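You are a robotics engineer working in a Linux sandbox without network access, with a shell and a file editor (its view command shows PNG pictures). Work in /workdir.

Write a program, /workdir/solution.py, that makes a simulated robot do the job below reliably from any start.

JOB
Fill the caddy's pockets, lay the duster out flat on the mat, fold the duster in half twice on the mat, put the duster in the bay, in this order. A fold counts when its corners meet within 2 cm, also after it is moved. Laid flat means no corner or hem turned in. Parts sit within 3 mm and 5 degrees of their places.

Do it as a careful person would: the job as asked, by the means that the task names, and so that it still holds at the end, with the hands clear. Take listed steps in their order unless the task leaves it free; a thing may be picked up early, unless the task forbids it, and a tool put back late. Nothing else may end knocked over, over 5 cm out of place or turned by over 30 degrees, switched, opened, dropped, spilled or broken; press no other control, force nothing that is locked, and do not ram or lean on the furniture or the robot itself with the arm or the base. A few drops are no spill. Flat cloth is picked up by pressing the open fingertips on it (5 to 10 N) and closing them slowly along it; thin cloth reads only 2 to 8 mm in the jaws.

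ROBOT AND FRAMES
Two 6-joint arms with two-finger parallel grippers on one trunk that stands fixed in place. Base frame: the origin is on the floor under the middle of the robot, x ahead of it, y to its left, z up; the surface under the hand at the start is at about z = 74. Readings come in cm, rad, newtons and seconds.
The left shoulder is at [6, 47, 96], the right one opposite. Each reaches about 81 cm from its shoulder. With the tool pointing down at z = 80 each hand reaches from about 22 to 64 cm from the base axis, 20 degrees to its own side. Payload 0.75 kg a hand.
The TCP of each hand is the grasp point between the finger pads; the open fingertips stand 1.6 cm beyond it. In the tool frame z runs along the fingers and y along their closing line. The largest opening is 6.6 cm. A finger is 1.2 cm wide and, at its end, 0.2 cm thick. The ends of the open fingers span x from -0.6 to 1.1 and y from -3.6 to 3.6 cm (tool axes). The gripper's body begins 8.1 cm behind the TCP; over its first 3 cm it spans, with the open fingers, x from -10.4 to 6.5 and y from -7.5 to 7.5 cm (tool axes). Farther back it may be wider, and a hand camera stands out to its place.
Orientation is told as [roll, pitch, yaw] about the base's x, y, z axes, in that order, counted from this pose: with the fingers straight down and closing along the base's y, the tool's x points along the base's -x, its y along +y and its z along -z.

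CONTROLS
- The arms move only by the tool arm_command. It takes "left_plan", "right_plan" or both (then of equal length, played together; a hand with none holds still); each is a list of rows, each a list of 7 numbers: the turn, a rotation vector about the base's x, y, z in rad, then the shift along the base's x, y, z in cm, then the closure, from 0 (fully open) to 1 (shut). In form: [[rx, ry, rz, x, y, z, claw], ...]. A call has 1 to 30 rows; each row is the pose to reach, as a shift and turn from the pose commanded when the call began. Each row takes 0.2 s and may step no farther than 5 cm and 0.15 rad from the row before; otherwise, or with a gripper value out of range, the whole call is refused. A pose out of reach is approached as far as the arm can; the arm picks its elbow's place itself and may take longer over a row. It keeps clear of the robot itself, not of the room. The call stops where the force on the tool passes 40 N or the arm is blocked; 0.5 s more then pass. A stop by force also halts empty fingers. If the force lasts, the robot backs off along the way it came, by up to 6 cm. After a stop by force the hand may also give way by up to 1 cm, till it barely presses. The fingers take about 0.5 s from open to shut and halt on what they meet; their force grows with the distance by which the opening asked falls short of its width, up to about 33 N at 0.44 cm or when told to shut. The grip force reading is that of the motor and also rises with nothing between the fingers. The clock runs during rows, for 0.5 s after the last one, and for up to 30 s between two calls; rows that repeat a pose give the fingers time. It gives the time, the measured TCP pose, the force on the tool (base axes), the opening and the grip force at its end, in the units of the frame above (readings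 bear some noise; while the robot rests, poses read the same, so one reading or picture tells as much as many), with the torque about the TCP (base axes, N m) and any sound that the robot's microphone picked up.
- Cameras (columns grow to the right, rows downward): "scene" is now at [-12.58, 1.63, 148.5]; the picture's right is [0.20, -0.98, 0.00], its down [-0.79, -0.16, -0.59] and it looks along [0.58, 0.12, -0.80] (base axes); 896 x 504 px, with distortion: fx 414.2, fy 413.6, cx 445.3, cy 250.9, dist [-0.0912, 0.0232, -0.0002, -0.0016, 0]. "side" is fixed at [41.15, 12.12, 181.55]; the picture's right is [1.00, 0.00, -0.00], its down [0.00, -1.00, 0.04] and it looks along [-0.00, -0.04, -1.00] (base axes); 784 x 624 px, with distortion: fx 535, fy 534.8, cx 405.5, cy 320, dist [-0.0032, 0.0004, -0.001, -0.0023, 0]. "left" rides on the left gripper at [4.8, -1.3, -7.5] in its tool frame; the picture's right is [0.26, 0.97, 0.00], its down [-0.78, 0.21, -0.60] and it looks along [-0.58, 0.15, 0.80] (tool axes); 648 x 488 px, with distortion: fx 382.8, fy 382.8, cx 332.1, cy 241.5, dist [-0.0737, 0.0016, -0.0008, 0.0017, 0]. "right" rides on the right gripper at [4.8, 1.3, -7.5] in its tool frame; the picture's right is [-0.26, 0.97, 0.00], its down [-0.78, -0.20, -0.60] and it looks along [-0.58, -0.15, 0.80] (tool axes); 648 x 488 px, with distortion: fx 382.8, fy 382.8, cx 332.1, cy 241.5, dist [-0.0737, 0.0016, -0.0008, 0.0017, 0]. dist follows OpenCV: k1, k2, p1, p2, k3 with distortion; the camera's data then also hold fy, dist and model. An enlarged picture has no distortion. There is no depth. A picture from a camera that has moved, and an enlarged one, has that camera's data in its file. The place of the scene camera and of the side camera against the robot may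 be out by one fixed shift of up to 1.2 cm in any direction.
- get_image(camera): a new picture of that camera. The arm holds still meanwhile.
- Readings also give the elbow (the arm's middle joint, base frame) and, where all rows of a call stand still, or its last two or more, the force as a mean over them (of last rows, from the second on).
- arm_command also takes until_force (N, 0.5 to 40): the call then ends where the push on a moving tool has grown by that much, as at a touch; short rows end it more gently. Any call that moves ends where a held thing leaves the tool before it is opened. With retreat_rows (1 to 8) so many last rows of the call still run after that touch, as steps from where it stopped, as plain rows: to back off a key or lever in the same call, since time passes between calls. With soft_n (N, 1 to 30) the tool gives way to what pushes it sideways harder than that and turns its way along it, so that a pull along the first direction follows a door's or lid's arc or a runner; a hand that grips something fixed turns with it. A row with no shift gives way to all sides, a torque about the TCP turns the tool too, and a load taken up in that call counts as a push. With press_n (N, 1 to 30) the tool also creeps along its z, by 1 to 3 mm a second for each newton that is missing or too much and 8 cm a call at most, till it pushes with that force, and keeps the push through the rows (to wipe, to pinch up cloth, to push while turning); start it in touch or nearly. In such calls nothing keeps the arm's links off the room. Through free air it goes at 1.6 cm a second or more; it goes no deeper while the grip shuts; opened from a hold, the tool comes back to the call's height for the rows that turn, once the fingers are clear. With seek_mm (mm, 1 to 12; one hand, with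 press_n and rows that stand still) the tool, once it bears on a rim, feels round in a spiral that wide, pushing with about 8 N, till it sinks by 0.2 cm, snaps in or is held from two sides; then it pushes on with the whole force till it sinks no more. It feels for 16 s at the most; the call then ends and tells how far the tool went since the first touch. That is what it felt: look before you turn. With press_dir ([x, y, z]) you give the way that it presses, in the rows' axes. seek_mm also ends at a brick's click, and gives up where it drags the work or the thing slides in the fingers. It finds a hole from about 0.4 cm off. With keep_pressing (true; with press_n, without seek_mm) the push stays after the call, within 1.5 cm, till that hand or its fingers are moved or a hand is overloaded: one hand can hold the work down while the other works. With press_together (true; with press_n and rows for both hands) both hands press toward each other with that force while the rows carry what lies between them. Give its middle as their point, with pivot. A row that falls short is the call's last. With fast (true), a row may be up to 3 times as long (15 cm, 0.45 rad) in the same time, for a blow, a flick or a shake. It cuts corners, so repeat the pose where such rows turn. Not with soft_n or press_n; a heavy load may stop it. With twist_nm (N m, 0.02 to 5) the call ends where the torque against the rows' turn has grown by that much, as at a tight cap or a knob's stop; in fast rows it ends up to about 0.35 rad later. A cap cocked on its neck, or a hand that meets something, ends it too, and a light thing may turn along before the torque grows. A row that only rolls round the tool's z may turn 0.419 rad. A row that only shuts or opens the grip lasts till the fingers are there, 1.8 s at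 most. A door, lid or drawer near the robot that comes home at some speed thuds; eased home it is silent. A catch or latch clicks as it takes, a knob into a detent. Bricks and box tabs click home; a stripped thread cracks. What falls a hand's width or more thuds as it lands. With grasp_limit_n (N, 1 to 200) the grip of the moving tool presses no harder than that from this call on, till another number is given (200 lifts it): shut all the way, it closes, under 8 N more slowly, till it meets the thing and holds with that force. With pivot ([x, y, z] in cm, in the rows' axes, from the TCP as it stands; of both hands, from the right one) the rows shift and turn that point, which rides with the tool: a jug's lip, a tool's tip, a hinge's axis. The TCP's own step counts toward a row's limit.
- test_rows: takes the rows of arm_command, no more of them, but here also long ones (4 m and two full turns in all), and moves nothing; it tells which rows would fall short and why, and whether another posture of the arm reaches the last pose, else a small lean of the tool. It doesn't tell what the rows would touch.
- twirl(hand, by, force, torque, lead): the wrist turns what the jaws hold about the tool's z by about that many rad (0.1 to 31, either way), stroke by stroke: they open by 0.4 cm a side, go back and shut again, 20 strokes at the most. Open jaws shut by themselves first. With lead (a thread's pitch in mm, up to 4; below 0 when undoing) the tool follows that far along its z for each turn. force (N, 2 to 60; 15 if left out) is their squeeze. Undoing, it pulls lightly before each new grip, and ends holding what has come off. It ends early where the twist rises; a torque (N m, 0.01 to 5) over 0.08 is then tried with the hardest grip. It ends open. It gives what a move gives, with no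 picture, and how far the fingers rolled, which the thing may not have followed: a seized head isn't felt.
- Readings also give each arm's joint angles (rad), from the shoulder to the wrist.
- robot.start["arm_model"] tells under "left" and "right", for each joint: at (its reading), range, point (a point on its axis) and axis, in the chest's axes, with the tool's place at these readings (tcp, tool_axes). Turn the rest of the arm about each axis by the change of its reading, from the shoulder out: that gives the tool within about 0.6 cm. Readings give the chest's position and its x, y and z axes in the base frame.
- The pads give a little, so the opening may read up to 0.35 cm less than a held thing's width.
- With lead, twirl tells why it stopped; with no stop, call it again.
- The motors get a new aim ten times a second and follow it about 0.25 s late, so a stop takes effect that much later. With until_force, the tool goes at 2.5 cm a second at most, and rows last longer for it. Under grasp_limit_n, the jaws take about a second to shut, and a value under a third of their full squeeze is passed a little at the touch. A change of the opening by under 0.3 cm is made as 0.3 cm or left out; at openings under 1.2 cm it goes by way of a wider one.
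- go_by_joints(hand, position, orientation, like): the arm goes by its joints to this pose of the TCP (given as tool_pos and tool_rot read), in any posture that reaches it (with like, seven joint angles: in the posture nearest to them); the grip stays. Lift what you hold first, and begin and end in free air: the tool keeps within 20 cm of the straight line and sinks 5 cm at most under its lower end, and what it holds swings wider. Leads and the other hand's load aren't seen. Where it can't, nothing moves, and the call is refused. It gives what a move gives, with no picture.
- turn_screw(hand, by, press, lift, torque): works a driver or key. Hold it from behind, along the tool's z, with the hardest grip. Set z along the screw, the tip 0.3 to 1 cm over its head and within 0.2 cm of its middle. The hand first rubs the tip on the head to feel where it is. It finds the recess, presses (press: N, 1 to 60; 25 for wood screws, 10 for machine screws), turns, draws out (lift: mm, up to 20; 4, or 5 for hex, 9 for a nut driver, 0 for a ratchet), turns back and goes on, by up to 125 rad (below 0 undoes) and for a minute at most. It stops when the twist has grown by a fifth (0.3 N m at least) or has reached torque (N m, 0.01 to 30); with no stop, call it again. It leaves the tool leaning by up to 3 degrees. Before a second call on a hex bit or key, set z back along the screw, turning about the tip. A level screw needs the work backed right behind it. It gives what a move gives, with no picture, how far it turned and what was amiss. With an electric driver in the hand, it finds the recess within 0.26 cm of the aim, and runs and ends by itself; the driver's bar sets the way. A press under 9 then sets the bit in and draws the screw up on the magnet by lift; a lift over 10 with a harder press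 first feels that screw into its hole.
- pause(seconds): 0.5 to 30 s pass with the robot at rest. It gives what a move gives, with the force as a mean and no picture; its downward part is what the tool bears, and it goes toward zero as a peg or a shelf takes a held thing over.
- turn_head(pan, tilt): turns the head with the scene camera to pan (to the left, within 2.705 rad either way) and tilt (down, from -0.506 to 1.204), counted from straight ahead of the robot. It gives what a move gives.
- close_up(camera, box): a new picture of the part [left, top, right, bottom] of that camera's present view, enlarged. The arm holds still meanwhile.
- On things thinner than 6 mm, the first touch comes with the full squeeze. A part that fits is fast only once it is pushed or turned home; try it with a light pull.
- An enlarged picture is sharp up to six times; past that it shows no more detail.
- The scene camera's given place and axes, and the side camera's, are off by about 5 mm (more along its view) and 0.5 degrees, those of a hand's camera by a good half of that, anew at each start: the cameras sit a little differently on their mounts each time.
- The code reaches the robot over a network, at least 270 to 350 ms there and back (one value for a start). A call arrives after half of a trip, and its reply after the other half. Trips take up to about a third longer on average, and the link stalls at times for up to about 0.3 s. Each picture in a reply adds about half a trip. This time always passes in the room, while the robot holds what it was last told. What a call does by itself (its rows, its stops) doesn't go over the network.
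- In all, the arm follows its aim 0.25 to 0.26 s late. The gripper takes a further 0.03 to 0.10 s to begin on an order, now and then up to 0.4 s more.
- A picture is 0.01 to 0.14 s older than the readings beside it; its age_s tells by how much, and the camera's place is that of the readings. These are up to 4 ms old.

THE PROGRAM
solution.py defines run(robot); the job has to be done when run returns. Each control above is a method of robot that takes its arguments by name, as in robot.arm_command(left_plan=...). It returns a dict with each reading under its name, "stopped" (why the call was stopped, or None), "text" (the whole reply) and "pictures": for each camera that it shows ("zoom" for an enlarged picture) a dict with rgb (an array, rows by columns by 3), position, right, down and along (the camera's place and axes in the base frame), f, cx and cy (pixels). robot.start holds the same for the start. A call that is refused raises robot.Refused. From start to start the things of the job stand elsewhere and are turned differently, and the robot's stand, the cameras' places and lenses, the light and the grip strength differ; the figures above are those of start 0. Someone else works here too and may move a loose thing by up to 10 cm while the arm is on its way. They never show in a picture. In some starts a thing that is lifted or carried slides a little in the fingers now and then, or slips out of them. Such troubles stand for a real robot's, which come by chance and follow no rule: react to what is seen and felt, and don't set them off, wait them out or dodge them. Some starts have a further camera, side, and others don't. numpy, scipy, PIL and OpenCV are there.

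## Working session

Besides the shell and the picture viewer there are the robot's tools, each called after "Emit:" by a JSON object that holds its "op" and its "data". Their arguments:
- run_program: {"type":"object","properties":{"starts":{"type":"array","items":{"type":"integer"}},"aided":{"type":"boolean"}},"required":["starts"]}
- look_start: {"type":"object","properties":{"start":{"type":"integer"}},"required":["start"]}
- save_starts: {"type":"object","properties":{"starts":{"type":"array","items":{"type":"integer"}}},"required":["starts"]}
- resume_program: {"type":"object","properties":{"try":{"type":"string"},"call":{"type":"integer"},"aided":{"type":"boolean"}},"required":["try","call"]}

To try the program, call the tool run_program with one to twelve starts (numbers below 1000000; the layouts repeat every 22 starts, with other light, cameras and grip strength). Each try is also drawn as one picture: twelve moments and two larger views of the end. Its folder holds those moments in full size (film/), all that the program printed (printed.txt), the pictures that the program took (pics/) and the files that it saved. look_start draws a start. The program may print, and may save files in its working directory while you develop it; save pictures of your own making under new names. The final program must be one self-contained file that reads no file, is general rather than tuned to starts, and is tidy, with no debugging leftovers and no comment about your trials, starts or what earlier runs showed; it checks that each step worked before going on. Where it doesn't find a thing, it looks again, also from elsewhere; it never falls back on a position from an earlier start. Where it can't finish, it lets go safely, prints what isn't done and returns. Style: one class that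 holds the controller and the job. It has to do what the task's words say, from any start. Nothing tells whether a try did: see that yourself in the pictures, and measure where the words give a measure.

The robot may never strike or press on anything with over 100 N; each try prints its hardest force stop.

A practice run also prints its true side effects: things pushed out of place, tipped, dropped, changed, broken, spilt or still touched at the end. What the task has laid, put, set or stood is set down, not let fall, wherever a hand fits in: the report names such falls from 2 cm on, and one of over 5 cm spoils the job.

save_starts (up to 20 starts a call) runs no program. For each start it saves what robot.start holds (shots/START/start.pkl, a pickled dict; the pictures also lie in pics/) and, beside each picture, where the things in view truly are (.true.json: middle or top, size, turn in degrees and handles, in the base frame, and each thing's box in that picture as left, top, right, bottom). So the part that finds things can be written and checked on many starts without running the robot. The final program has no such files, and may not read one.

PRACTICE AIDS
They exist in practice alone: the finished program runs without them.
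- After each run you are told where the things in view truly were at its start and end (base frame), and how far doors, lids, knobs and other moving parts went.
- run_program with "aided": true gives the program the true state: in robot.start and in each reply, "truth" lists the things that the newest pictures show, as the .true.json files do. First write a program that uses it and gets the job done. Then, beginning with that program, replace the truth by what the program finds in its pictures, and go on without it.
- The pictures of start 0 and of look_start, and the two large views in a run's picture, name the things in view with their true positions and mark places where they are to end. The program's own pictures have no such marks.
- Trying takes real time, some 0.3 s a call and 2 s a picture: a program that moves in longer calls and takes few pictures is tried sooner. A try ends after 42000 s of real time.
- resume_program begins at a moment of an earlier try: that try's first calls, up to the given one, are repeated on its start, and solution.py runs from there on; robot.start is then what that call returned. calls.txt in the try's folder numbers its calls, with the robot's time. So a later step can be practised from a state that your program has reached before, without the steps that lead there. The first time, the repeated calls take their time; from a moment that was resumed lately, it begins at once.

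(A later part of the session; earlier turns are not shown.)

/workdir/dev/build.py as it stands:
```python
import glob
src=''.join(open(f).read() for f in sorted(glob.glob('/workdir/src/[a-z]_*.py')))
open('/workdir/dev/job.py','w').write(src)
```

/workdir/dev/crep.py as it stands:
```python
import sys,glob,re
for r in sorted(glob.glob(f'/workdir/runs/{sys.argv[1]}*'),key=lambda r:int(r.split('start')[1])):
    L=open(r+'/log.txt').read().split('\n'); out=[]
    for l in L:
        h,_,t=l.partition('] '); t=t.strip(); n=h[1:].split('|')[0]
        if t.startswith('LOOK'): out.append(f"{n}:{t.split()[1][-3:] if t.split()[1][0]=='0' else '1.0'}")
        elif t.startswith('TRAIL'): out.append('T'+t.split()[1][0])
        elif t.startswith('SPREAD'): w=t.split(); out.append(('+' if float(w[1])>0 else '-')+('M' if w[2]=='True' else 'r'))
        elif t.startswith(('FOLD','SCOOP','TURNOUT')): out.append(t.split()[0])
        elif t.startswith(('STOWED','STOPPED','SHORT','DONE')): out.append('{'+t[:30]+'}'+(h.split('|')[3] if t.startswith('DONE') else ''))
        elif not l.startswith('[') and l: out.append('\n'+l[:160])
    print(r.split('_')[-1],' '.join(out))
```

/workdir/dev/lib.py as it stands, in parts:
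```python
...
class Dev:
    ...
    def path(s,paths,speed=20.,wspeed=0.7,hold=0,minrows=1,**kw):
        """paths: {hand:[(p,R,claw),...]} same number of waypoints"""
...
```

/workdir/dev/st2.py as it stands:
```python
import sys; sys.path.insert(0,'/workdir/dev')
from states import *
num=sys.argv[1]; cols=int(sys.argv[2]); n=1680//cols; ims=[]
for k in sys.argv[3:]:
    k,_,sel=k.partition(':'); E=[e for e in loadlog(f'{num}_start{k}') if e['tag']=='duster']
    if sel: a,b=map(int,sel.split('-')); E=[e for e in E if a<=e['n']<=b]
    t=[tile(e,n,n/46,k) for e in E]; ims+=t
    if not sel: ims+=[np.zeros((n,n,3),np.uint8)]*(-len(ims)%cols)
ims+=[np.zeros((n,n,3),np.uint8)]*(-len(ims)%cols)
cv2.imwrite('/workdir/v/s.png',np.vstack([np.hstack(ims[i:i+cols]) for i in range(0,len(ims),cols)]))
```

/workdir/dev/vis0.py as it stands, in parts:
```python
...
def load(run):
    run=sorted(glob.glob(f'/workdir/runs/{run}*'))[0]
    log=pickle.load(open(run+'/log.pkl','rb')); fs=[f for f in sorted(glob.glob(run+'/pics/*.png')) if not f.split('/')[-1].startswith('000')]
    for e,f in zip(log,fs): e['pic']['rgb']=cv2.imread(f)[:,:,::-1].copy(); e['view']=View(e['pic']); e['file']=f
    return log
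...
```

```bash
cd /workdir; cat dev/dbg.py; cat dev/pa.py; cat dev/states.py; cat dev/cl2.py | head -80; ls cache; python3 dev/crep.py 044
```

```text
import sys,time,pickle,os
from job import *
np.set_printoptions(precision=2, suppress=True, linewidth=200)
cv2.setNumThreads(1)
class Dbg(CaddyJob):
    def __init__(s,robot):
        s.out=open('log.txt','w'); s.n=0; s.t0=time.time(); s.truth={}; s.log=[]; s.tag=None
        st=robot.start
        if 'arm_model' not in st:
            s.robot=robot; return
        s.keep(st); super().__init__(robot)
    def keep(s,r):
        for t in r.get('truth') or []: s.truth[t['name']]=t
    def call(s,c,**k):
        r=super().call(c,**k); s.n+=1; s.keep(r)
        if r.get('stopped') and 'until_force' not in k: s.note('   STOPPED '+str(r['stopped']))
        if c in('get_image','close_up'):
            P=next(iter(r['pictures'].values()))
            s.log.append(dict(n=s.n,cam=k['camera'],tag=s.tag,pic={a:b for a,b in P.items() if a!='rgb'},read={a:b for a,b in s.state.items() if a not in('pictures','text','truth')},truth=dict(s.truth),fix=s.scene_fix,arms={h:Bag(**vars(a)) for h,a in s.arms.items()},mat=s.mat,gap=dict(s.gap)))
            pickle.dump(s.log,open('log.pkl','wb'))
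        return r
    def note(s,*a): print(f"[{s.n}|p{len(s.log)}|t{s.state['t']:.0f}|r{time.time()-s.t0:.0f}]",*a,file=s.out,flush=True)
    def show(s,tag,*hs):
        s.note(tag,*(f"{h[0]}: p={s.pose(h)[0]} e={s.pose(h)[0]-s.goal(h)[0]} F={s.state[h+'_wrist_force']} o={s.opening(h)} g={s.state[h+'_grasp_force']}" for h in hs))
    def side(s,pts):
        w=s.frame['side']; px=project(w,pts).reshape(-1,2); size=np.array(w.rgb.shape[1::-1])
        lo=np.clip(px.min(0),0,size-40); hi=np.clip(px.max(0),lo+39,size)
        return s.grab('side',[int(v) for v in np.r_[lo,hi]])
    def save(s,name=None):
        d={k:v for k,v in vars(s).items() if k not in('robot','out','log','shots')}
        pickle.dump(d,open(name or f'state{s.n}.pkl','wb')); s.note('saved state')
    def restore(s,name):
        st=s.robot.start; vars(s).update(pickle.load(open(name,'rb'))); s.t0=time.time(); s.shots={h:[] for h in SIDE}
    def off(s):
        "table frame minus true frame, at the mat"
        return np.r_[s.mat.centre-np.array(s.truth['mat']['top'][:2]),0]
    def to_table(s,P):
        P=np.array(P,float); m=np.array(s.truth['mat']['top']); return (P-m)@about_z(s.mat.yaw).T+at_height(s.mat.centre,0.)
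    def dus(s,tag=''):
        d=s.truth['duster']; s.note('duster',tag,d['own_corners'],'open',d['lies_open'],'top',d['top_z']); return s.to_table(d['own_corners'])
def box(c,r,h=0.):
    return at_height(np.array(c)[:2]+r*np.array([[1,1],[1,-1],[-1,1],[-1,-1.]]),h)
def loadlog(run):
    import glob
    run=sorted(glob.glob(f'/workdir/runs/{run}' if 'start' in run else f'/workdir/runs/{run}*'))[0]
    log=pickle.load(open(run+'/log.pkl','rb')); fs=[f for f in sorted(glob.glob(run+'/pics/*.png'),key=lambda f:int(os.path.basename(f).split('_')[0])) if not os.path.basename(f).startswith('000')]
    for e,f in zip(log,fs): e['file']=f
    return log
def getview(e):
    v=view_of({**e['pic'],'rgb':cv2.imread(e['file'])[:,:,::-1].copy()}); h=e['cam']
    if h=='scene': return posed(v,v.place+e['fix'][1],e['fix'][0]@v.axes)
    if h=='side': return v
    return hand_view(e['arms'][h],Bag(view=v,reading=getread(e,h)))
def getread(e,h): return np.array(e['read'][h+'_tool_pos']),Rotation.from_euler('xyz',e['read'][h+'_tool_rot']).as_matrix()@DOWNWARD
def getpose(e,h): return true_pose(e['arms'][h],*getread(e,h))
def totable(e,P):
    m=np.array(e['truth']['mat']['top']); return (np.array(P,float)-m)@about_z(e['mat'].yaw).T+at_height(e['mat'].centre,0.)
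L,R_=LEFT,RIGHT
def start_no(): 
    import re
    return int(re.search(r'start(\d+)',os.getcwd()).group(1))
def setup(j):
    f=f'/workdir/cache/{start_no()}.pkl'; os.makedirs('/workdir/cache',exist_ok=True)
    j.park(L,R_)
    if os.path.exists(f):
        j.mat,j.scene_fix,errs,j.frame['scene']=pickle.load(open(f,'rb')); j.call('turn_head',pan=-0.1,tilt=0.9)
        for h in SIDE: j.arms[h].errors=errs[h]
    else:
        assert j.find_table()
        for h in (R_,L):
            j.tag='cal'; ok=j.calibrate(h); a=j.arms[h].errors
            j.note(h,ok,len(j.shots[h]),'%.2f'%j.refit_arm(h),np.degrees(a[:6]),a[6:12],np.degrees(a[12:])); j.park(h)
        j.frame['scene'].maps.clear()
        pickle.dump((j.mat,j.scene_fix,{h:j.arms[h].errors for h in SIDE},j.frame['scene']),open(f,'wb'))
    j.tag=None
def guarded(cls,body):
    def run(robot):
        import traceback
        j=cls(robot)
        try: body(j)
        except Exception: traceback.print_exc(file=j.out); j.out.flush(); print('EXC')
    return run
from cl3 import *
TN=dict(zip([p.name for p in PARTS],['small screw pot','spare push switch','spare lock relay','fuse case','pocket torch','pocket line tester','lens cleaner bottle']))
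class P3(D3):
    def tr(s,p):
        t=s.truth.get(TN[p.name]); return t and f"true {s.to_table(t['centre'])[:2]} foot {t['foot_top_z'][0]-74:.1f} yaw {t['yaw']} tilt {t['tilt']}"
    def survey(s):
        s.tag='survey'; ok=super().survey(); s.log[-1]['found']=dict(s.found); s.log[-1]['caddy']=s.caddy; s.dump(); s.save(f's{s.n}.pkl')
        s.note('SURVEY',''.join('S' if s.is_seated(p) else '-' if p.name not in s.found else 'u' if s.found[p.name][1][2,2]>.9 else 'F' for p in PARTS),s.caddy and s.caddy[0][:2])
        for p in PARTS:
            t=s.truth.get(TN[p.name])
            if t and (p.name not in s.found or t['tilt']>3 or norm(placed(s.found[p.name],p.height/2*UP)-s.to_table(t['centre']))>.3): s.note('   !!',p.name,s.found.get(p.name,[0])[0],s.tr(p))
        return ok
    def move_part(s,pl):
        s.note('MOVE',pl.part.name,pl.hand,'seat' if pl.rim else 'aside',f'cost {pl.cost:.1f} lean {np.degrees(np.arcsin(-pl.grip[1][2,0])):.0f} w {pl.width}',s.found[pl.part.name][0][:2],pl.target[0][:2]); s.tag='pick '+pl.part.name; super().move_part(pl)
    def pick(s,pl):
        h=super().pick(pl); s.note('  picked',h,pl.held and pl.held[0]-undone(pl.grip)[0],s.opening(pl.hand),s.tr(pl.part)); s.tag='put '+pl.part.name; return h
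    def check_hold(s,pl,v):
        held=pl.held; h=super().check_hold(pl,v); s.log[-1].update(held=held,held2=pl.held,caddy=s.caddy,hand=pl.hand); s.dump(); return h
    def put(s,pl,*a):
        ok=super().put(pl,*a); s.note('  put',ok,s.opening(pl.hand)); return ok
    def recognise(s,v,h):
        old=set(s.found); super().recognise(v,h)
        if s.log[-1]['cam']!='scene': s.note('  handlook',set(s.found)-old)
import sys,glob; sys.path.insert(0,'/workdir/dev')
from dbg import *
def tile(e,n=250,s=4.6,label=''):
    v=getview(e); d=find_duster(v,square(e["mat"].centre,[25,62])); c=d.centre if d else e['mat'].centre; g=(np.arange(n)-n/2)/s
    P=np.stack(np.broadcast_arrays(c[0]-g[:,None],c[1]-g[None,:],74.2),-1)
    im=np.nan_to_num(sample(cv2.GaussianBlur(v.rgb,(0,0),1.),project(v,P))).astype(np.uint8)[:,:,::-1].copy()
    px=lambda q:(int(n/2-(q[1]-c[1])*s),int(n/2-(q[0]-c[0])*s))
    if 'duster' in e['truth']:
        for k,q in enumerate(totable(e,e['truth']['duster']['own_corners'])):
            p=px(on_level(v,project(v,np.array(q)),.2)); cv2.circle(im,p,2,(0,0,255),-1); cv2.putText(im,str(k),p,0,.4,(0,0,255),1)
    if d:
        for t in outline_tips(d,e.get('laid')): cv2.circle(im,px(t.spot),int(1+8*t.odds),(255,255,255),1)
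    pl=e.get('plan',{})
    for h,col in((L,(255,0,0)),(R_,(255,0,255))):
        if h in pl: cv2.line(im,px(pl[h]+2.25*pl[h+'y']),px(pl[h]-2.25*pl[h+'y']),col,2)
    cv2.putText(im,f"{label} n{e['n']} {d.area/858 if d else 0:.2f}",(3,14),0,.45,(0,0,0),3); cv2.putText(im,f"{label} n{e['n']} {d.area/858 if d else 0:.2f}",(3,14),0,.45,(255,255,255),1)
    return im
if __name__=='__main__':
    num=sys.argv[1] if sys.argv[1]!='last' else os.path.basename(sorted(glob.glob('/workdir/runs/*'))[-1])[:3]
    cols=int(sys.argv[2]); n=1680//cols; rows=[]; a=int(sys.argv[3]) if len(sys.argv)>3 else 0
    for run in sorted(glob.glob(f'/workdir/runs/{num}*')):
        run=os.path.basename(run); ims=[tile(e,n,n/50,run[9:]) for e in [e for e in loadlog(run) if e['tag']=='duster'][a:a+cols]]
        rows.append(np.hstack(ims+[np.zeros((n,n,3),np.uint8)]*(cols-len(ims))))
    cv2.imwrite('/workdir/v/s.png',np.vstack(rows))
from cl import *
def about_x(a):
    c,s=np.cos(a),np.sin(a); return np.array([[1,0,0],[0,c,-s],[0,s,c]])
class Cl2(Cl):
    def hp(s,h,xy,z,yaw,lean=0.,tilt=(0,0)):
        "carry pose; tilt = way the fingers point, as a plane vector in rad"
        t=at_height(xy,float(z)); out=unit((t-s.arms[h].shoulder)[:2])
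        for a in np.arange(0,1.3,.03):
            v=np.array(tilt)+a*out; R=turn([v[1],-v[0],0])@tool_axes(yaw,lean)
            if reaches(s.arms[h],t-R@TIPV,R): return t-R@TIPV,R
        s.note('  NOREACH hp',h,t,yaw); R=tool_axes(yaw,lean); return t-R@TIPV,R
    def go(s,pts,speed=14,**k):
        return s.travel({h:[s.hp(h,*p) for p in P] for h,P in pts.items()},speed=speed,**k)
    def touch(s,T,press):
        s.travel({h:[(s.goal(h)[0]+(p-s.pose(h)[0])-press*UP,R@s.pose(h)[1].T@s.goal(h)[1])] for h,(p,R) in T.items()},speed=5,rest=1)
    def nip(s,spots,gap=4.5,press=.6,least=0.,z=0.15):
        T={h:s.tp(h,xy,z,yaw,least) for h,(xy,yaw) in spots.items()}
        s.travel({h:[(np.r_[s.goal(h)[0][:2],max(s.goal(h)[0][2],p[2]+7)],None),(p+7*UP,R,gap),(p+1.2*UP,R)] for h,(p,R) in T.items()},rest=1)
        s.touch(T,press)
        for h in T: s.note('  down',h[0],'err',s.pose(h)[0]-T[h][0],np.degrees(T[h][1].T@turn_of(s.pose(h)[1]@T[h][1].T)),'F',s.state[h+'_wrist_force'])
        g0={h:s.goal(h)[0] for h in T}
        s.travel({h:[(None,None,g) for g in np.arange(gap-1,1.9,-1)]+[(None,None,1.4),(g0[h]+1.0*UP,None),(None,None),(None,None,0.)] for h in T})
        s.show('  nip',*T)
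        s.travel({h:[(s.goal(h)[0]+1.5*UP,None)] for h in T},speed=8,rest=1); s.show('  lift',*T)
        for k in range(3):
            W=[h for h in T if s.state[h+'_grasp_force']<14]
            if not W: break
            s.travel({h:[(g0[h]+1.0*UP,None),(None,None),(None,None,1.3),(None,None,0.),(s.goal(h)[0],None)] for h in W},rest=1); s.show('  again',*W)
    def resync(s):
        s.call('pause',seconds=.5)
        for h in SIDE: s.aim[h]=s.reading(h); s.gap[h]=s.opening(h)
    def unnip(s,hs,gap=4.5,press=.6,out=None):
        T={h:(s.pose(h)[0]+(74.15-s.tip(h)[2])*UP,s.pose(h)[1]) for h in hs}
        s.touch(T,press)
        s.travel({h:[(s.goal(h)[0]+(out[h] if out else 0),None,gap)] for h in hs},rows=4,rest=1)
        s.show('  unnip',*hs)
        s.travel({h:[(s.goal(h)[0]+8*UP,None)] for h in hs})
    def away(s,*hs):
        s.travel({h:[(np.r_[s.goal(h)[0][:2],max(s.goal(h)[0][2],86)],None),s.hp(h,[30,SIDE[h]*36],20,-SIDE[h]*.6)] for h in hs},speed=22)
    def look(s,tag,c=None,r=22):
        c=s.mat.centre if c is None else c
        s.scene(box(c,r)); C=s.dus(tag); D=norm(C[:,None]-C[None]); s.note('   pair',[round(float(D[i,k]),1) for i,k in((0,1),(1,2),(2,3),(3,0),(0,2),(1,3))]); return C

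def edge_spots(j,C,il,ir,side=1.8,deep=2.9):
    e=unit((C[il]-C[ir])[:2]); n=across(e); cen=C.mean(0)
    n=n*np.sign(n@(cen-C[il])[:2]); a=heading(e)
    return {L:(C[il][:2]-side*e+deep*n,wrap(a+np.pi)),R_:(C[ir][:2]+side*e+deep*n,a)}
YY={L:-np.pi/2,R_:np.pi/2}
def toward_pass(j,w,x0,cy):
    j.go({h:[(j.tip(h),12,YY[h],.3),([x0+24,cy+SIDE[h]*w/2],27,YY[h],.3)] for h in SIDE},rest=2); j.show('up',L,R_)
    j.go({h:[([x0+x,cy+SIDE[h]*w/2],z,YY[h],.3) for x,z in((26,25),(19,21.5),(3,3.5),(0,1.))] for h in SIDE})
    j.unnip((L,R_),out={h:np.array([-2.3,0,0]) for h in SIDE}); j.away(L,R_)
def trial(j,h,xy,yaw,gap=4.5,press=.6,roll=0.,slide=(0,0),step=1.,z=.25,lift=5,tag='',back=True):
    "roll: lowers the finger on the left of the facing way when negative"
    p,R=j.hp(h,xy,z,yaw,0.,roll*across(toward(yaw))); slide=np.r_[slide,0]
    j.travel({h:[(np.r_[j.goal(h)[0][:2],max(j.goal(h)[0][2],p[2]+6)],None),(p+5*UP,R,gap),(p+1.2*UP,R)]},rest=1)
    j.touch({h:(p,R)},press); F=j.state[h+'_wrist_force'][2]; g0=j.goal(h)[0]; t0=j.tip(h)
    gs=list(np.arange(gap-step,1.7,-step))+[1.4]
    j.travel({h:[(g0+slide*(gap-g)/gap,None,g) for g in gs]+[(g0+slide,None,.55),(None,None,0.)]})
    o=j.opening(h); t1=j.tip(h); j.move(h,g0+slide+lift*UP,speed=8,rest=1); j.glance(h)
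    j.note(f'{tag} F {F} z {t0[2]-74:.2f} at',t0[:2],'moved',(t1-t0)[:2],f'o {o} lifted o {j.opening(h)} g',j.state[h+'_grasp_force'],j.truth['duster']['own_corners'])
    if back:
        j.move(h,g0+slide,speed=8); j.travel({h:[(g0,None,gap)]},rows=2); j.shift(h,5*UP)
def soft(j,spots,gap=5.5,force=5,step=.45,least=0.,z=.3,roll=0.,slide=(0,0)):
    T={h:j.tp(h,xy,z,yaw,least) if not roll else j.hp(h,xy,z,yaw,0.,roll*across(toward(yaw))) for h,(xy,yaw) in spots.items()}; slide=np.r_[slide,0]
    j.travel({h:[(np.r_[j.goal(h)[0][:2],max(j.goal(h)[0][2],p[2]+7)],None),(p+6*UP,R,gap),(p+1.5*UP,R)] for h,(p,R) in T.items()},rest=1)
    j.touch(T,-.6); j.touch(T,0.)
    for h in T: j.note('  down',h[0],'err',j.pose(h)[0]-T[h][0],np.degrees(T[h][1].T@turn_of(j.pose(h)[1]@T[h][1].T)),'F',j.state[h+'_wrist_force'])
    gs=list(np.arange(gap-step,1.6,-step))+[1.3]
    j.travel({h:[(None,None,gap)]*4+[(j.goal(h)[0]+slide*(gap-g)/gap,None,g) for g in gs]+[(j.goal(h)[0]+slide,None,.55),(None,None,0.)] for h in T},press_n=force,press_dir=[0,0,-1])
    j.show('  soft',*T); j.note('  tips',*[j.tip(h) for h in T]); return j.state['text']
def firm(j,*hs):
    g0={h:j.goal(h)[0] for h in hs}
    j.travel({h:[(g0[h]+2.2*UP,None)] for h in hs},speed=8,rest=1); j.show('  lift',*hs)
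    for k in range(3):
        W=[h for h in hs if j.state[h+'_grasp_force']<12]
        if not W: break
        j.travel({h:[(g0[h]+.7*UP,None),(None,None),(None,None,1.3),(None,None,0.),(j.goal(h)[0],None)] for h in W},rest=1); j.show('  again',*W)
def level(j,pts):
    "go and make up for the sag"
0.pkl
1.pkl
10.pkl
11.pkl
13.pkl
14.pkl
16.pkl
19.pkl
3.pkl
5.pkl
7.pkl
9.pkl
start0 181:.29 Tl 200:.30 +r 219:.75 -r 240:.97 -r 256:.86 +M 272:.98 -M 289:1.0 FOLD1 302:.45 303:.45 {STOPPED stopped in row 10 (lef} +r 320:.49 +r 338:.88 -M 353:.97 +M 369:1.0 -M 385:1.0 FOLD1 405:.94 406:.94 -M {DONE ['laying the duster flat,}r4669
start2 162:.26 Tl 177:.32 +r 199:.95 {STOPPED stopped in row 3 (left} -M 222:.88 +M 250:.89 -M 266:1.0 -r 284:.76 +r 315:.84 -M 330:.84 +M 347:.87 -M 362:.85 +M 378:.92 {STOPPED stopped in row 10 (rig} -M 395:.86 +M 411:.91 -M {DONE ['laying the duster flat,}r4952
start4 185:.29 Tl 198:.44 -r 218:.42 -r 236:.85 -M 253:.99 +r 268:.84 -M 283:.99 TURNOUT +r 307:.89 -M 322:1.0 FOLD1 335:.50 FOLD2 353:.21 354:.21 Tl 372:.40 +r 392:.98 TURNOUT -r 417:.89 +M 433:1.0 FOLD1 447:.44 {DONE ['laying the duster flat,}r4787
start6 157:.26 Tl 170:.34 +r 188:.66 -r 203:.98 -M 221:1.0 FOLD1 233:.48 FOLD2 253:.41 254:.41 +r 276:.54 {STOPPED stopped in row 10 (rig} -r 295:.78 -r 313:.85 +M 329:.98 +r 346:.87 -M 369:.85 -M 387:.96 TURNOUT +r 408:.28 -r {DONE ['laying the duster flat,}r4806
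start8 {STOPPED stopped in row 3 (righ} 230:.22 Tl 248:.29 +r 264:.47 -r 283:.51 +r 312:.76 {STOPPED stopped in row 10 (rig} +r 331:.85 -M 346:.94 -M 364:.96 -M 385:.84 +M 408:.88 -M 423:1.0 +M 439:.97 +r 462:.74 -r 487:.95 +M {DONE ['laying the duster flat,}r5323
start11 163:.26 Tl 177:.31 +r 200:.50 222:.50 -r 238:.94 -M 255:.97 -M 273:.99 FOLD1 286:.44 287:.44 {STOPPED stopped in row 10 (lef} +r 304:1.0 +r 319:.86 -M 339:.87 +M 355:.93 +M 372:.93 +M 394:.81 -M {DONE ['laying the duster flat,}r4880
start12 168:.27 Tl 181:.38 +r 201:.49 -r 219:.93 +r 245:.79 +r 262:.76 -r 282:.94 {STOPPED stopped in row 3 (righ} {STOPPED stopped in row 10 (lef} -M 316:.87 +M 338:.84 -M 353:.88 +M 372:.95 -M 389:.92 411:.96 TURNOUT -r 433:.32 Tl {DONE ['laying the duster flat,}r4675
start14 162:.20 Tl 175:.42 +r 202:.63 -r 218:.99 FOLD1 230:.44 231:.44 +r {STOPPED stopped in row 2 (righ} 247:.25 +r 264:.80 -r 279:.94 +M 295:.96 -M 310:.90 -M 327:1.0 FOLD1 339:.49 FOLD2 357:.45 358:.45 +r 375:.66 -r 399:1.0 -M {DONE ['laying the duster flat,}r4756
start15 176:.24 Tl 189:.41 +r 207:.44 -r 223:.73 +r 239:.99 -M 255:1.0 FOLD1 267:.49 FOLD2 285:.43 286:.43 +r 311:.54 -r 332:.53 +r 348:.53 +r 366:.61 +r 382:.97 +r 397:.86 -M 412:.97 +M {DONE ['laying the duster flat,}r4688
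start16 189:.25 Tl 207:.29 +r 222:.44 -r 241:.66 +r 268:.88 -M 295:.78 +r 319:.85 +M 343:.92 -M 361:.95 +r 380:.85 -M 395:1.0 FOLD1 407:.51 FOLD2 425:.24 SCOOP {STOPPED stopped in row 3 (righ} 437:.46 438:.46 +r 454:1.0 -M 469:.95 -M {DONE ['laying the duster flat,}r5040
start18 158:.25 Tl 181:.35 -r 196:.72 -r 213:.96 +M 236:.99 -M 254:.97 +r 272:.76 -r 287:.94 TURNOUT +r 310:.84 -M 325:.98 TURNOUT +r 346:.34 {STOPPED stopped in row 10 (lef} -r 367:.36 Tl 380:.40 +r {STOPPED stopped in row 2 (left} 406:.30 -r {DONE ['laying the duster flat,}r4902
start20 152:.15 Tl 165:.38 -r 181:.45 +r 207:.38 +r 228:.73 -r 248:.87 -M 266:.94 +r 284:.88 -M 301:1.0 FOLD1 313:.50 FOLD2 333:.26 SCOOP {STOWED True 3.8 [[56.4, -33.2,} {DONE []}r3875
```

```bash
cd /workdir; sed -i 's/(score > 0.16) \& (inside > 0)/(score > 0.095) \& (inside > 0)/' src/b_cloth.py; python3 dev/build.py; python3 dev/st2.py 044 5 4:322-354 6:221-254 15:255-286 16:395-438 20:301-333 14:218-230; python3 dev/t29.py 044
```

```text
start0 289 F1 pinch off [0.32, 0.19] near-far [-1.09  0.51 -0.7 ] [-1.    0.41  0.  ] top 2.0 ['o=0.21 g=32.6', 'o=0.21 g=33.2'] dt 33.19999999999993
start0 385 F1 pinch off [-0.23, 0.22] near-far [-24.09   1.09   0.  ] [-28.99   0.75  -0.2 ] top 2.8 ['o=0.19 g=32.9', 'o=0.0 g=26.1'] dt 49.10000000000002
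start11 273 F1 pinch off [0.06, 0.17] near-far [-1.9   0.27  0.  ] [-0.4   0.09 -0.1 ] top 1.9 ['o=0.22 g=33.2', 'o=0.19 g=32.6'] dt 35.89999999999998
start14 218 F1 pinch off [-0.15, -0.18] near-far [-0.8  0.  -0.1] [-1.9 -0.3  0. ] top 1.9 ['o=0.21 g=32.6', 'o=0.24 g=33.0'] dt 40.400000000000034
start14 327 F1 pinch off [0.25, -0.0] near-far [-1.1 -0.1 -0.1] [-1.  0.  0.] top 1.9 ['o=0.21 g=32.8', 'o=0.24 g=33.0'] dt 31.5
start14 339 F2 inside outline 1.69
start15 255 F1 pinch off [0.36, 0.15] near-far [-0.9  -0.41 -0.9 ] [-1.09 -0.61  0.  ] top 2.0 ['o=0.22 g=21.3', 'o=0.22 g=21.8'] dt 28.699999999999932
start15 267 F2 inside outline 1.69
start16 395 F1 pinch off [0.08, 0.05] near-far [ 2.23 -1.97 -0.7 ] [-1.58 -1.72  0.6 ] top 2.0 ['o=0.23 g=33.1', 'o=0.21 g=33.5'] dt 30.199999999999932
start16 407 F2 inside outline 2.06
start20 301 F1 pinch off [0.28, 0.34] near-far [-0.81 -0.89 -0.2 ] [-2.71 -0.76  0.  ] top 4.0 ['o=0.22 g=24.1', 'o=0.22 g=23.9'] dt 31.299999999999955
start20 313 F2 inside outline 2.27
start4 322 F1 pinch off [0.32, -0.07] near-far [-0.5  0.5 -0.1] [-0.8  0.4 -0.1] top 1.8 ['o=0.2 g=32.6', 'o=0.2 g=33.3'] dt 32.10000000000002
start4 335 F2 inside outline 1.52
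start4 433 F1 pinch off [-0.1, 0.69] near-far [-2.4   0.21  0.  ] [-2.    0.31 -0.4 ] top 1.8 ['o=0.23 g=32.5', 'o=0.2 g=33.3'] dt 43.89999999999998
start6 221 F1 pinch off [0.29, -0.03] near-far [-1.2  0.1 -0.2] [-0.8 -0.2 -0.1] top 1.9 ['o=0.22 g=29.6', 'o=0.22 g=30.1'] dt 31.500000000000057
start6 233 F2 inside outline 1.51
```

View /workdir/v/s.png

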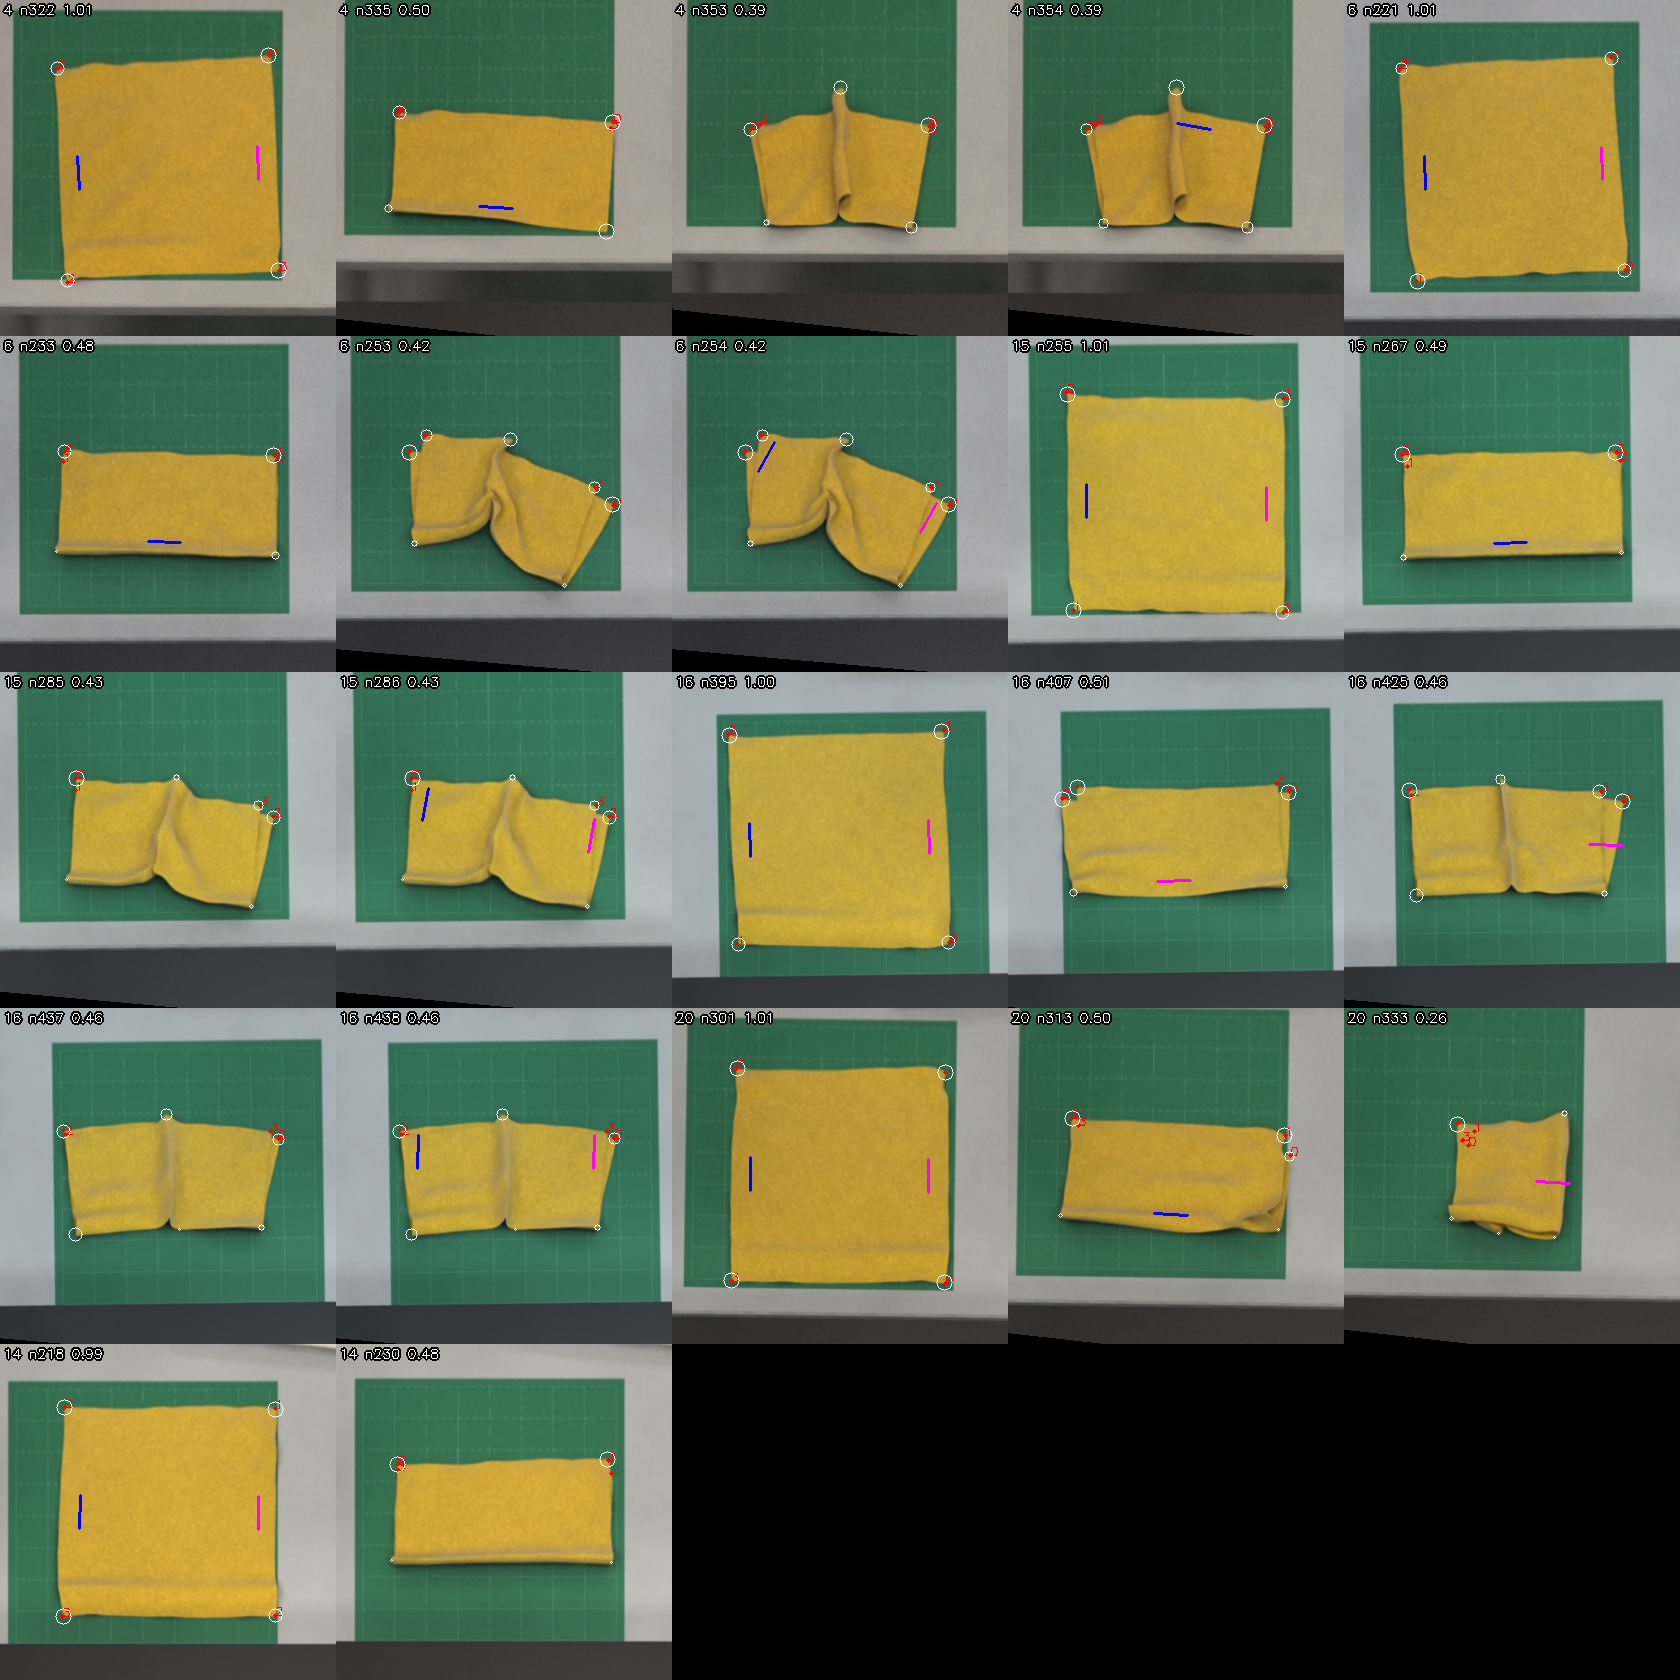

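```bash
cd /workdir; cat > solution.py <<'E'
import time
def run(robot):
    t=time.time(); robot.pause(seconds=3); print('wall',t%10000,time.time()%10000)
E
```

```text
(no output)
```

Emit:
{"op": "run_program", "data": {"starts": [11], "aided": true}}

```text
start 11: the program ran to its end; ended at 4 s after 1 calls; force stops 0; side effects: none; picture: runs/045_start11/film.png
truly, at the start (base frame, cm): lens cleaner bottle middle [52.9, -33.0, 78.8], turned -82.0 degrees; pocket line tester middle [62.5, -37.3, 77.4], turned 138.0 degrees; pocket torch middle [45.5, -42.7, 77.8], turned -114.0 degrees; fuse case middle [38.9, -41.5, 75.8], turned -76.0 degrees; spare lock relay middle [36.7, -32.0, 75.9], turned -160.0 degrees; spare push switch middle [51.2, -42.2, 75.8], turned -40.0 degrees; small screw pot middle [28.0, -35.2, 76.0], turned -100.0 degrees; duster middle [40.7, 12.4, 75.7], its own corners [[41.3, 20.7, 74.1], [41.4, 12.7, 74.1], [39.2, -1.1, 74.1], [45.5, 12.8, 78.3]], 23% lying open; mat top [44.6, -11.0, 74.0], turned -90.0 degrees; bay top [50.6, -57.5, 74.4], turned -90.0 degrees; service caddy middle [43.8, -57.5, 75.2], turned -90.0 degrees
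truly, at the end (base frame, cm): lens cleaner bottle middle [52.9, -33.0, 78.8], turned -82.0 degrees; pocket line tester middle [62.5, -37.3, 77.4], turned 138.0 degrees; pocket torch middle [45.5, -42.7, 77.8], turned -114.0 degrees; fuse case middle [38.9, -41.5, 75.8], turned -76.0 degrees; spare lock relay middle [36.7, -32.0, 75.9], turned -160.0 degrees; spare push switch middle [51.2, -42.2, 75.8], turned -40.0 degrees; small screw pot middle [28.0, -35.2, 76.0], turned -100.0 degrees; duster middle [40.7, 12.4, 75.7], its own corners [[41.3, 20.7, 74.1], [41.4, 12.7, 74.1], [39.2, -1.1, 74.1], [45.5, 12.8, 78.3]], 23% lying open; mat top [44.6, -11.0, 74.0], turned -90.0 degrees; bay top [50.6, -57.5, 74.4], turned -90.0 degrees; service caddy middle [43.8, -57.5, 75.2], turned -90.0 degrees
wall 7113.605713129044 7119.3589289188385
```

Emit:
{"op": "run_program", "data": {"starts": [14], "aided": true}}

```text
start 14: the program ran to its end; ended at 4 s after 1 calls; force stops 0; side effects: none; picture: runs/046_start14/film.png
truly, at the start (base frame, cm): lens cleaner bottle middle [22.9, -17.9, 78.8], turned 139.0 degrees; pocket line tester middle [35.0, -18.8, 77.4], turned 17.0 degrees; pocket torch middle [52.2, -17.6, 77.8], turned 60.0 degrees; fuse case middle [26.5, -24.2, 75.8], turned 11.0 degrees; spare lock relay middle [56.8, -26.5, 75.9], turned 84.0 degrees; spare push switch middle [44.8, -15.5, 75.8], turned -152.0 degrees; small screw pot middle [35.6, -26.9, 76.1], turned -70.0 degrees; duster middle [43.9, 25.0, 75.7], its own corners [[46.9, 32.7, 74.1], [45.3, 23.6, 74.1], [36.9, 13.8, 74.1], [46.8, 16.6, 75.0]], 20% lying open; mat top [39.6, 4.0, 74.0], turned -90.0 degrees; bay top [45.6, -42.5, 74.4], turned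 -90.0 degrees; service caddy middle [38.8, -42.5, 75.2], turned -90.0 degrees; leaflet middle [71.9, -21.0, 87.3], turned -97.0 degrees
truly, at the end (base frame, cm): lens cleaner bottle middle [22.9, -17.9, 78.8], turned 139.0 degrees; pocket line tester middle [35.0, -18.8, 77.4], turned 17.0 degrees; pocket torch middle [52.2, -17.6, 77.8], turned 60.0 degrees; fuse case middle [26.5, -24.2, 75.8], turned 11.0 degrees; spare lock relay middle [56.8, -26.5, 75.9], turned 84.0 degrees; spare push switch middle [44.8, -15.5, 75.8], turned -152.0 degrees; small screw pot middle [35.6, -26.9, 76.1], turned -70.0 degrees; duster middle [43.9, 25.0, 75.7], its own corners [[46.9, 32.7, 74.1], [45.3, 23.6, 74.1], [36.9, 13.8, 74.1], [46.8, 16.6, 75.0]], 20% lying open; mat top [39.6, 4.0, 74.0], turned -90.0 degrees; bay top [45.6, -42.5, 74.4], turned -90.0 degrees; service caddy middle [38.8, -42.5, 75.2], turned -90.0 degrees; leaflet middle [71.9, -21.0, 87.3], turned -97.0 degrees
wall 7163.558175802231 7168.47505569458
```

```bash
cd /workdir; grep -n "def blocks" -A14 src/e_caddy.py; grep -n "def clearance" -A12 src/c_parts.py; grep -n "BAY_" src/c_parts.py; grep -n "LOOK\|STOWED\|up \|SCOOP" runs/044_start20/log.txt | tail -12; cat dev/t27.py; cat dev/t28.py; python3 - <<'E'
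import pickle,sys
sys.path.insert(0,'dev')
from dbg import *
d=pickle.load(open('runs/044_start20/s301.pkl','rb'))
print(d['arms']['left'])
E
```

```text
74:    def blocks(self, besides=None):
75-        """All that stands on the bench, as blocks (pose, half widths, height)."""
76-        parts = [part for part in PARTS if part.name in self.found and part is not besides]
77-        return [(self.found[part.name], part.half, part.height) for part in parts] + caddy_blocks(self.caddy)
78-
79-    def room(self, pose, gap, blocks):
80-        """How far the gripper keeps from the blocks; below zero where it can't be at all."""
81-        points = body(*pose, gap)
82-        return clearance(points, blocks) if self.is_clear(*pose, gap) and points[:, 2].min() > TABLE + 0.1 else -1.0
83-
84-    def pose_cost(self, hand, pose, gap, blocks):
85-        """How awkward a pose is for the arm and among the blocks; infinite if it won't do."""
86-        arm = self.arms[hand]
87-        room = self.room(pose, gap, blocks) if reaches(arm, *pose, 1.5) else -1.0
88-        if room < 0.15 or not reaches(arm, pose[0] + 3 * UP, pose[1]):
308:def clearance(points, blocks):
309-    """The least distance of the points from the blocks, counted up to 4."""
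310-    middle, least = points.mean(0), 4.0
311-    spread = norm(points - middle).max()
312-    for pose, half, height in blocks:
313-        if block_distance(within(pose, middle), half, height) < spread + least:
314-            least = min(least, block_distance(within(pose, points), half, height).min())
315-    return least
316-
317-
318-def mismatch(part, pose, wanted):
319-    """How far the part's foot is from where it is wanted, and by what angle it is turned."""
320-    tilt = np.arccos(np.clip(pose[1][:, 2] @ wanted[1][:, 2], -1, 1))
11:BAY_MIDDLE, BAY_HALF = 6.8, np.array([9.4, 10.2])
149:[271|p60|t630|r2669]   up l [29.05 -4.87 74.5 ] o=0.25 g=23.7 r [53.47 -6.16 74.31] o=0.25 g=24.0
153:[284|p61|t657|r2819] LOOK 0.88 at [-2.67 -8.11] [25.69 29.45] -1 [0.79 0.48 0.87 0.3 ] 0.70 true 0.89 top 1.7 [23.3, 28.3, 21.7, 28.8, 35.6, 37.0]
156:[290|p61|t678|r2937]   up l [33.08 14.18 75.51] o=0.25 g=23.6 r [ 31.85 -11.09  75.34] o=0.23 g=24.2
160:[301|p62|t702|r3105] LOOK 1.01 at [-3.16 -2.7 ] [29.19 29.72] 0 [0.89 0.19 0.46 0.62] 0.74 true 0.99 top 1.2 [28.7, 28.6, 29.1, 29.2, 40.9, 40.9]
163:[306|p62|t716|r3163]   up l [41.71 18.75 75.34] o=0.22 g=24.1 r [41.17 -5.22 74.88] o=0.22 g=23.9
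164:[313|p63|t733|r3267] LOOK 0.50 at [-4.72 -3.32] [14.23 29.99] -3 [0.4  0.87 0.8  0.94] 0.81 true 0.51 top 4.0 [2.8, 29.3, 1.2, 29.3, 30.3, 28.3]
167:[318|p63|t753|r3395]   up l [34.16  7.34 74.86] o=0.25 g=23.9
169:[325|p64|t772|r3495]   up l [39.93  6.65 75.88] o=0.38 g=23.6
170:[333|p66|t788|r3619] LOOK 0.26 at [-5.95 -8.46] [15.26 14.97] -4 [1.04 1.37 0.6  1.35] 1.56 true 0.27 top 3.7 [2.0, 2.5, 2.3, 1.1, 3.3, 2.0]
171:[334|p67|t788|r3622] SCOOP
173:[342|p67|t812|r3755]   up r [38.13 -3.16 75.37] o=0.38 g=23.8
175:[350|p68|t831|r3875] STOWED True 3.8 [[56.4, -33.2, 74.7], [58.2, -33.2, 74.5], [60.1, -33.8, 74.5], [57.2, -33.3, 74.7]] 77.4
import sys; sys.path.insert(0,'/workdir/dev')
from dbg import *
class Rb: pass
def mk(n):
    r=Rb(); r.start=pickle.load(open(f'/workdir/shots/{n}/start.pkl','rb')); j=CaddyJob(r)
    j.mat,j.scene_fix,errs,_=pickle.load(open(f'/workdir/cache/{n}.pkl','rb'))
    for h in SIDE: j.arms[h].errors=errs[h]
    return j
if __name__=='__main__':
  for n in (0,1,3,7,14,9,11):
    j=mk(n); c=j.work_centre(); print(n,j.mat.centre,c)
    for h in SIDE:
        o=[]
        for k,q in enumerate(square(c,12.)):
            s=''
            for yaw in np.arange(-4,5)*np.pi/4:
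                p=j.stance(h,at_height(q,.3),yaw,.3); s+=str(min(9,int(abs(np.arcsin(-p[1][2,0]))*10))) if p else '.'
            o.append(['FL','NL','NR','FR'][k]+' '+s)
        print('   ',h,o)
    for x,z in((-22,30),(-19,28),(19,28),(22,30),(10,1),(-10,1)):
        o=[]
        for h,p in j.hold_apart(c+[x,0],26,z).items():
            P=j.reaching(h,*p); o.append('%s short %.1f tilt %.0f'%(h[0],norm(P[0]+tip_offset(P[1])-at_height(p[0],z)),np.degrees(np.arccos(-P[1][2,2]))))
        print('     ',x,z,o)
from t27 import *
for n in (0,1,7,14,9,11):
    j=mk(n); j.caddy=(at_height(j.mat.centre+[-.8,-46.5],0.),np.eye(3)); j.found={p.name:j.pocket_pose(p) for p in PARTS}
    bay=j.bay_centre(); wc=j.work_centre(); x=np.clip(42,*(j.mat.centre[0]+np.array([-8,8])))
    o=[]
    for dy in (-1,2):
      for yaw in (-.2,0,.2):
        p=j.stance(R_,at_height([x,wc[1]-12+dy],.25),yaw,roll=.11); o.append(p and round(float(np.arcsin(-p[1][2,0])),2))
    print(n,j.mat.centre,'scoop',o,'view',j.viewpoint(R_,bay) is not None)
    for sp,z in((bay+[0,20],6.),(bay+[0,5],7.),(bay+[0,-5.5],2.)):
        P=j.reaching(R_,sp,z,0.); print('    short %.1f tilt %.0f clear %.1f'%(norm(P[0]+tip_offset(P[1])-at_height(sp,z)),np.degrees(np.arccos(-P[1][2,2])),clearance(body(*P,3.2),j.blocks())),end='')
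    h=L if wc[1]>5 else R_
    print('\n   fold2',h,[ (p:=j.stance(h,at_height(q,.3),0.,gap=6.5)) and round(float(np.arcsin(-p[1][2,0])),2) for q in ([x-5.6,wc[1]],[x,wc[1]])], ['%.0f'%np.degrees(np.arccos(-j.reaching(h,[x,wc[1]+d],z,0.)[1][2,2])) for d,z in((3,15.5),(-12,1.2))])
namespace(side=1.0, shoulder=array([ 5.97, 47.02, 95.99]), upper=np.float64(30.584128236717817), crank=np.float64(0.1957470045280112), fore=np.float64(30.00099498350013), hand=np.float64(19.97272890718742), limits=array([[-3.05,  3.05],
       [-1.82,  1.22],
       [ 0.03,  3.11],
       [-3.05,  3.05],
       [-1.83,  2.2 ],
       [-3.05,  3.05]]), errors=array([-0.01, -0.  , -0.  ,  0.08, -0.02,  0.02,  0.28,  1.41, -0.11, -0.02,  0.03, -0.03,  0.  , -0.01, -0.  ]))
```

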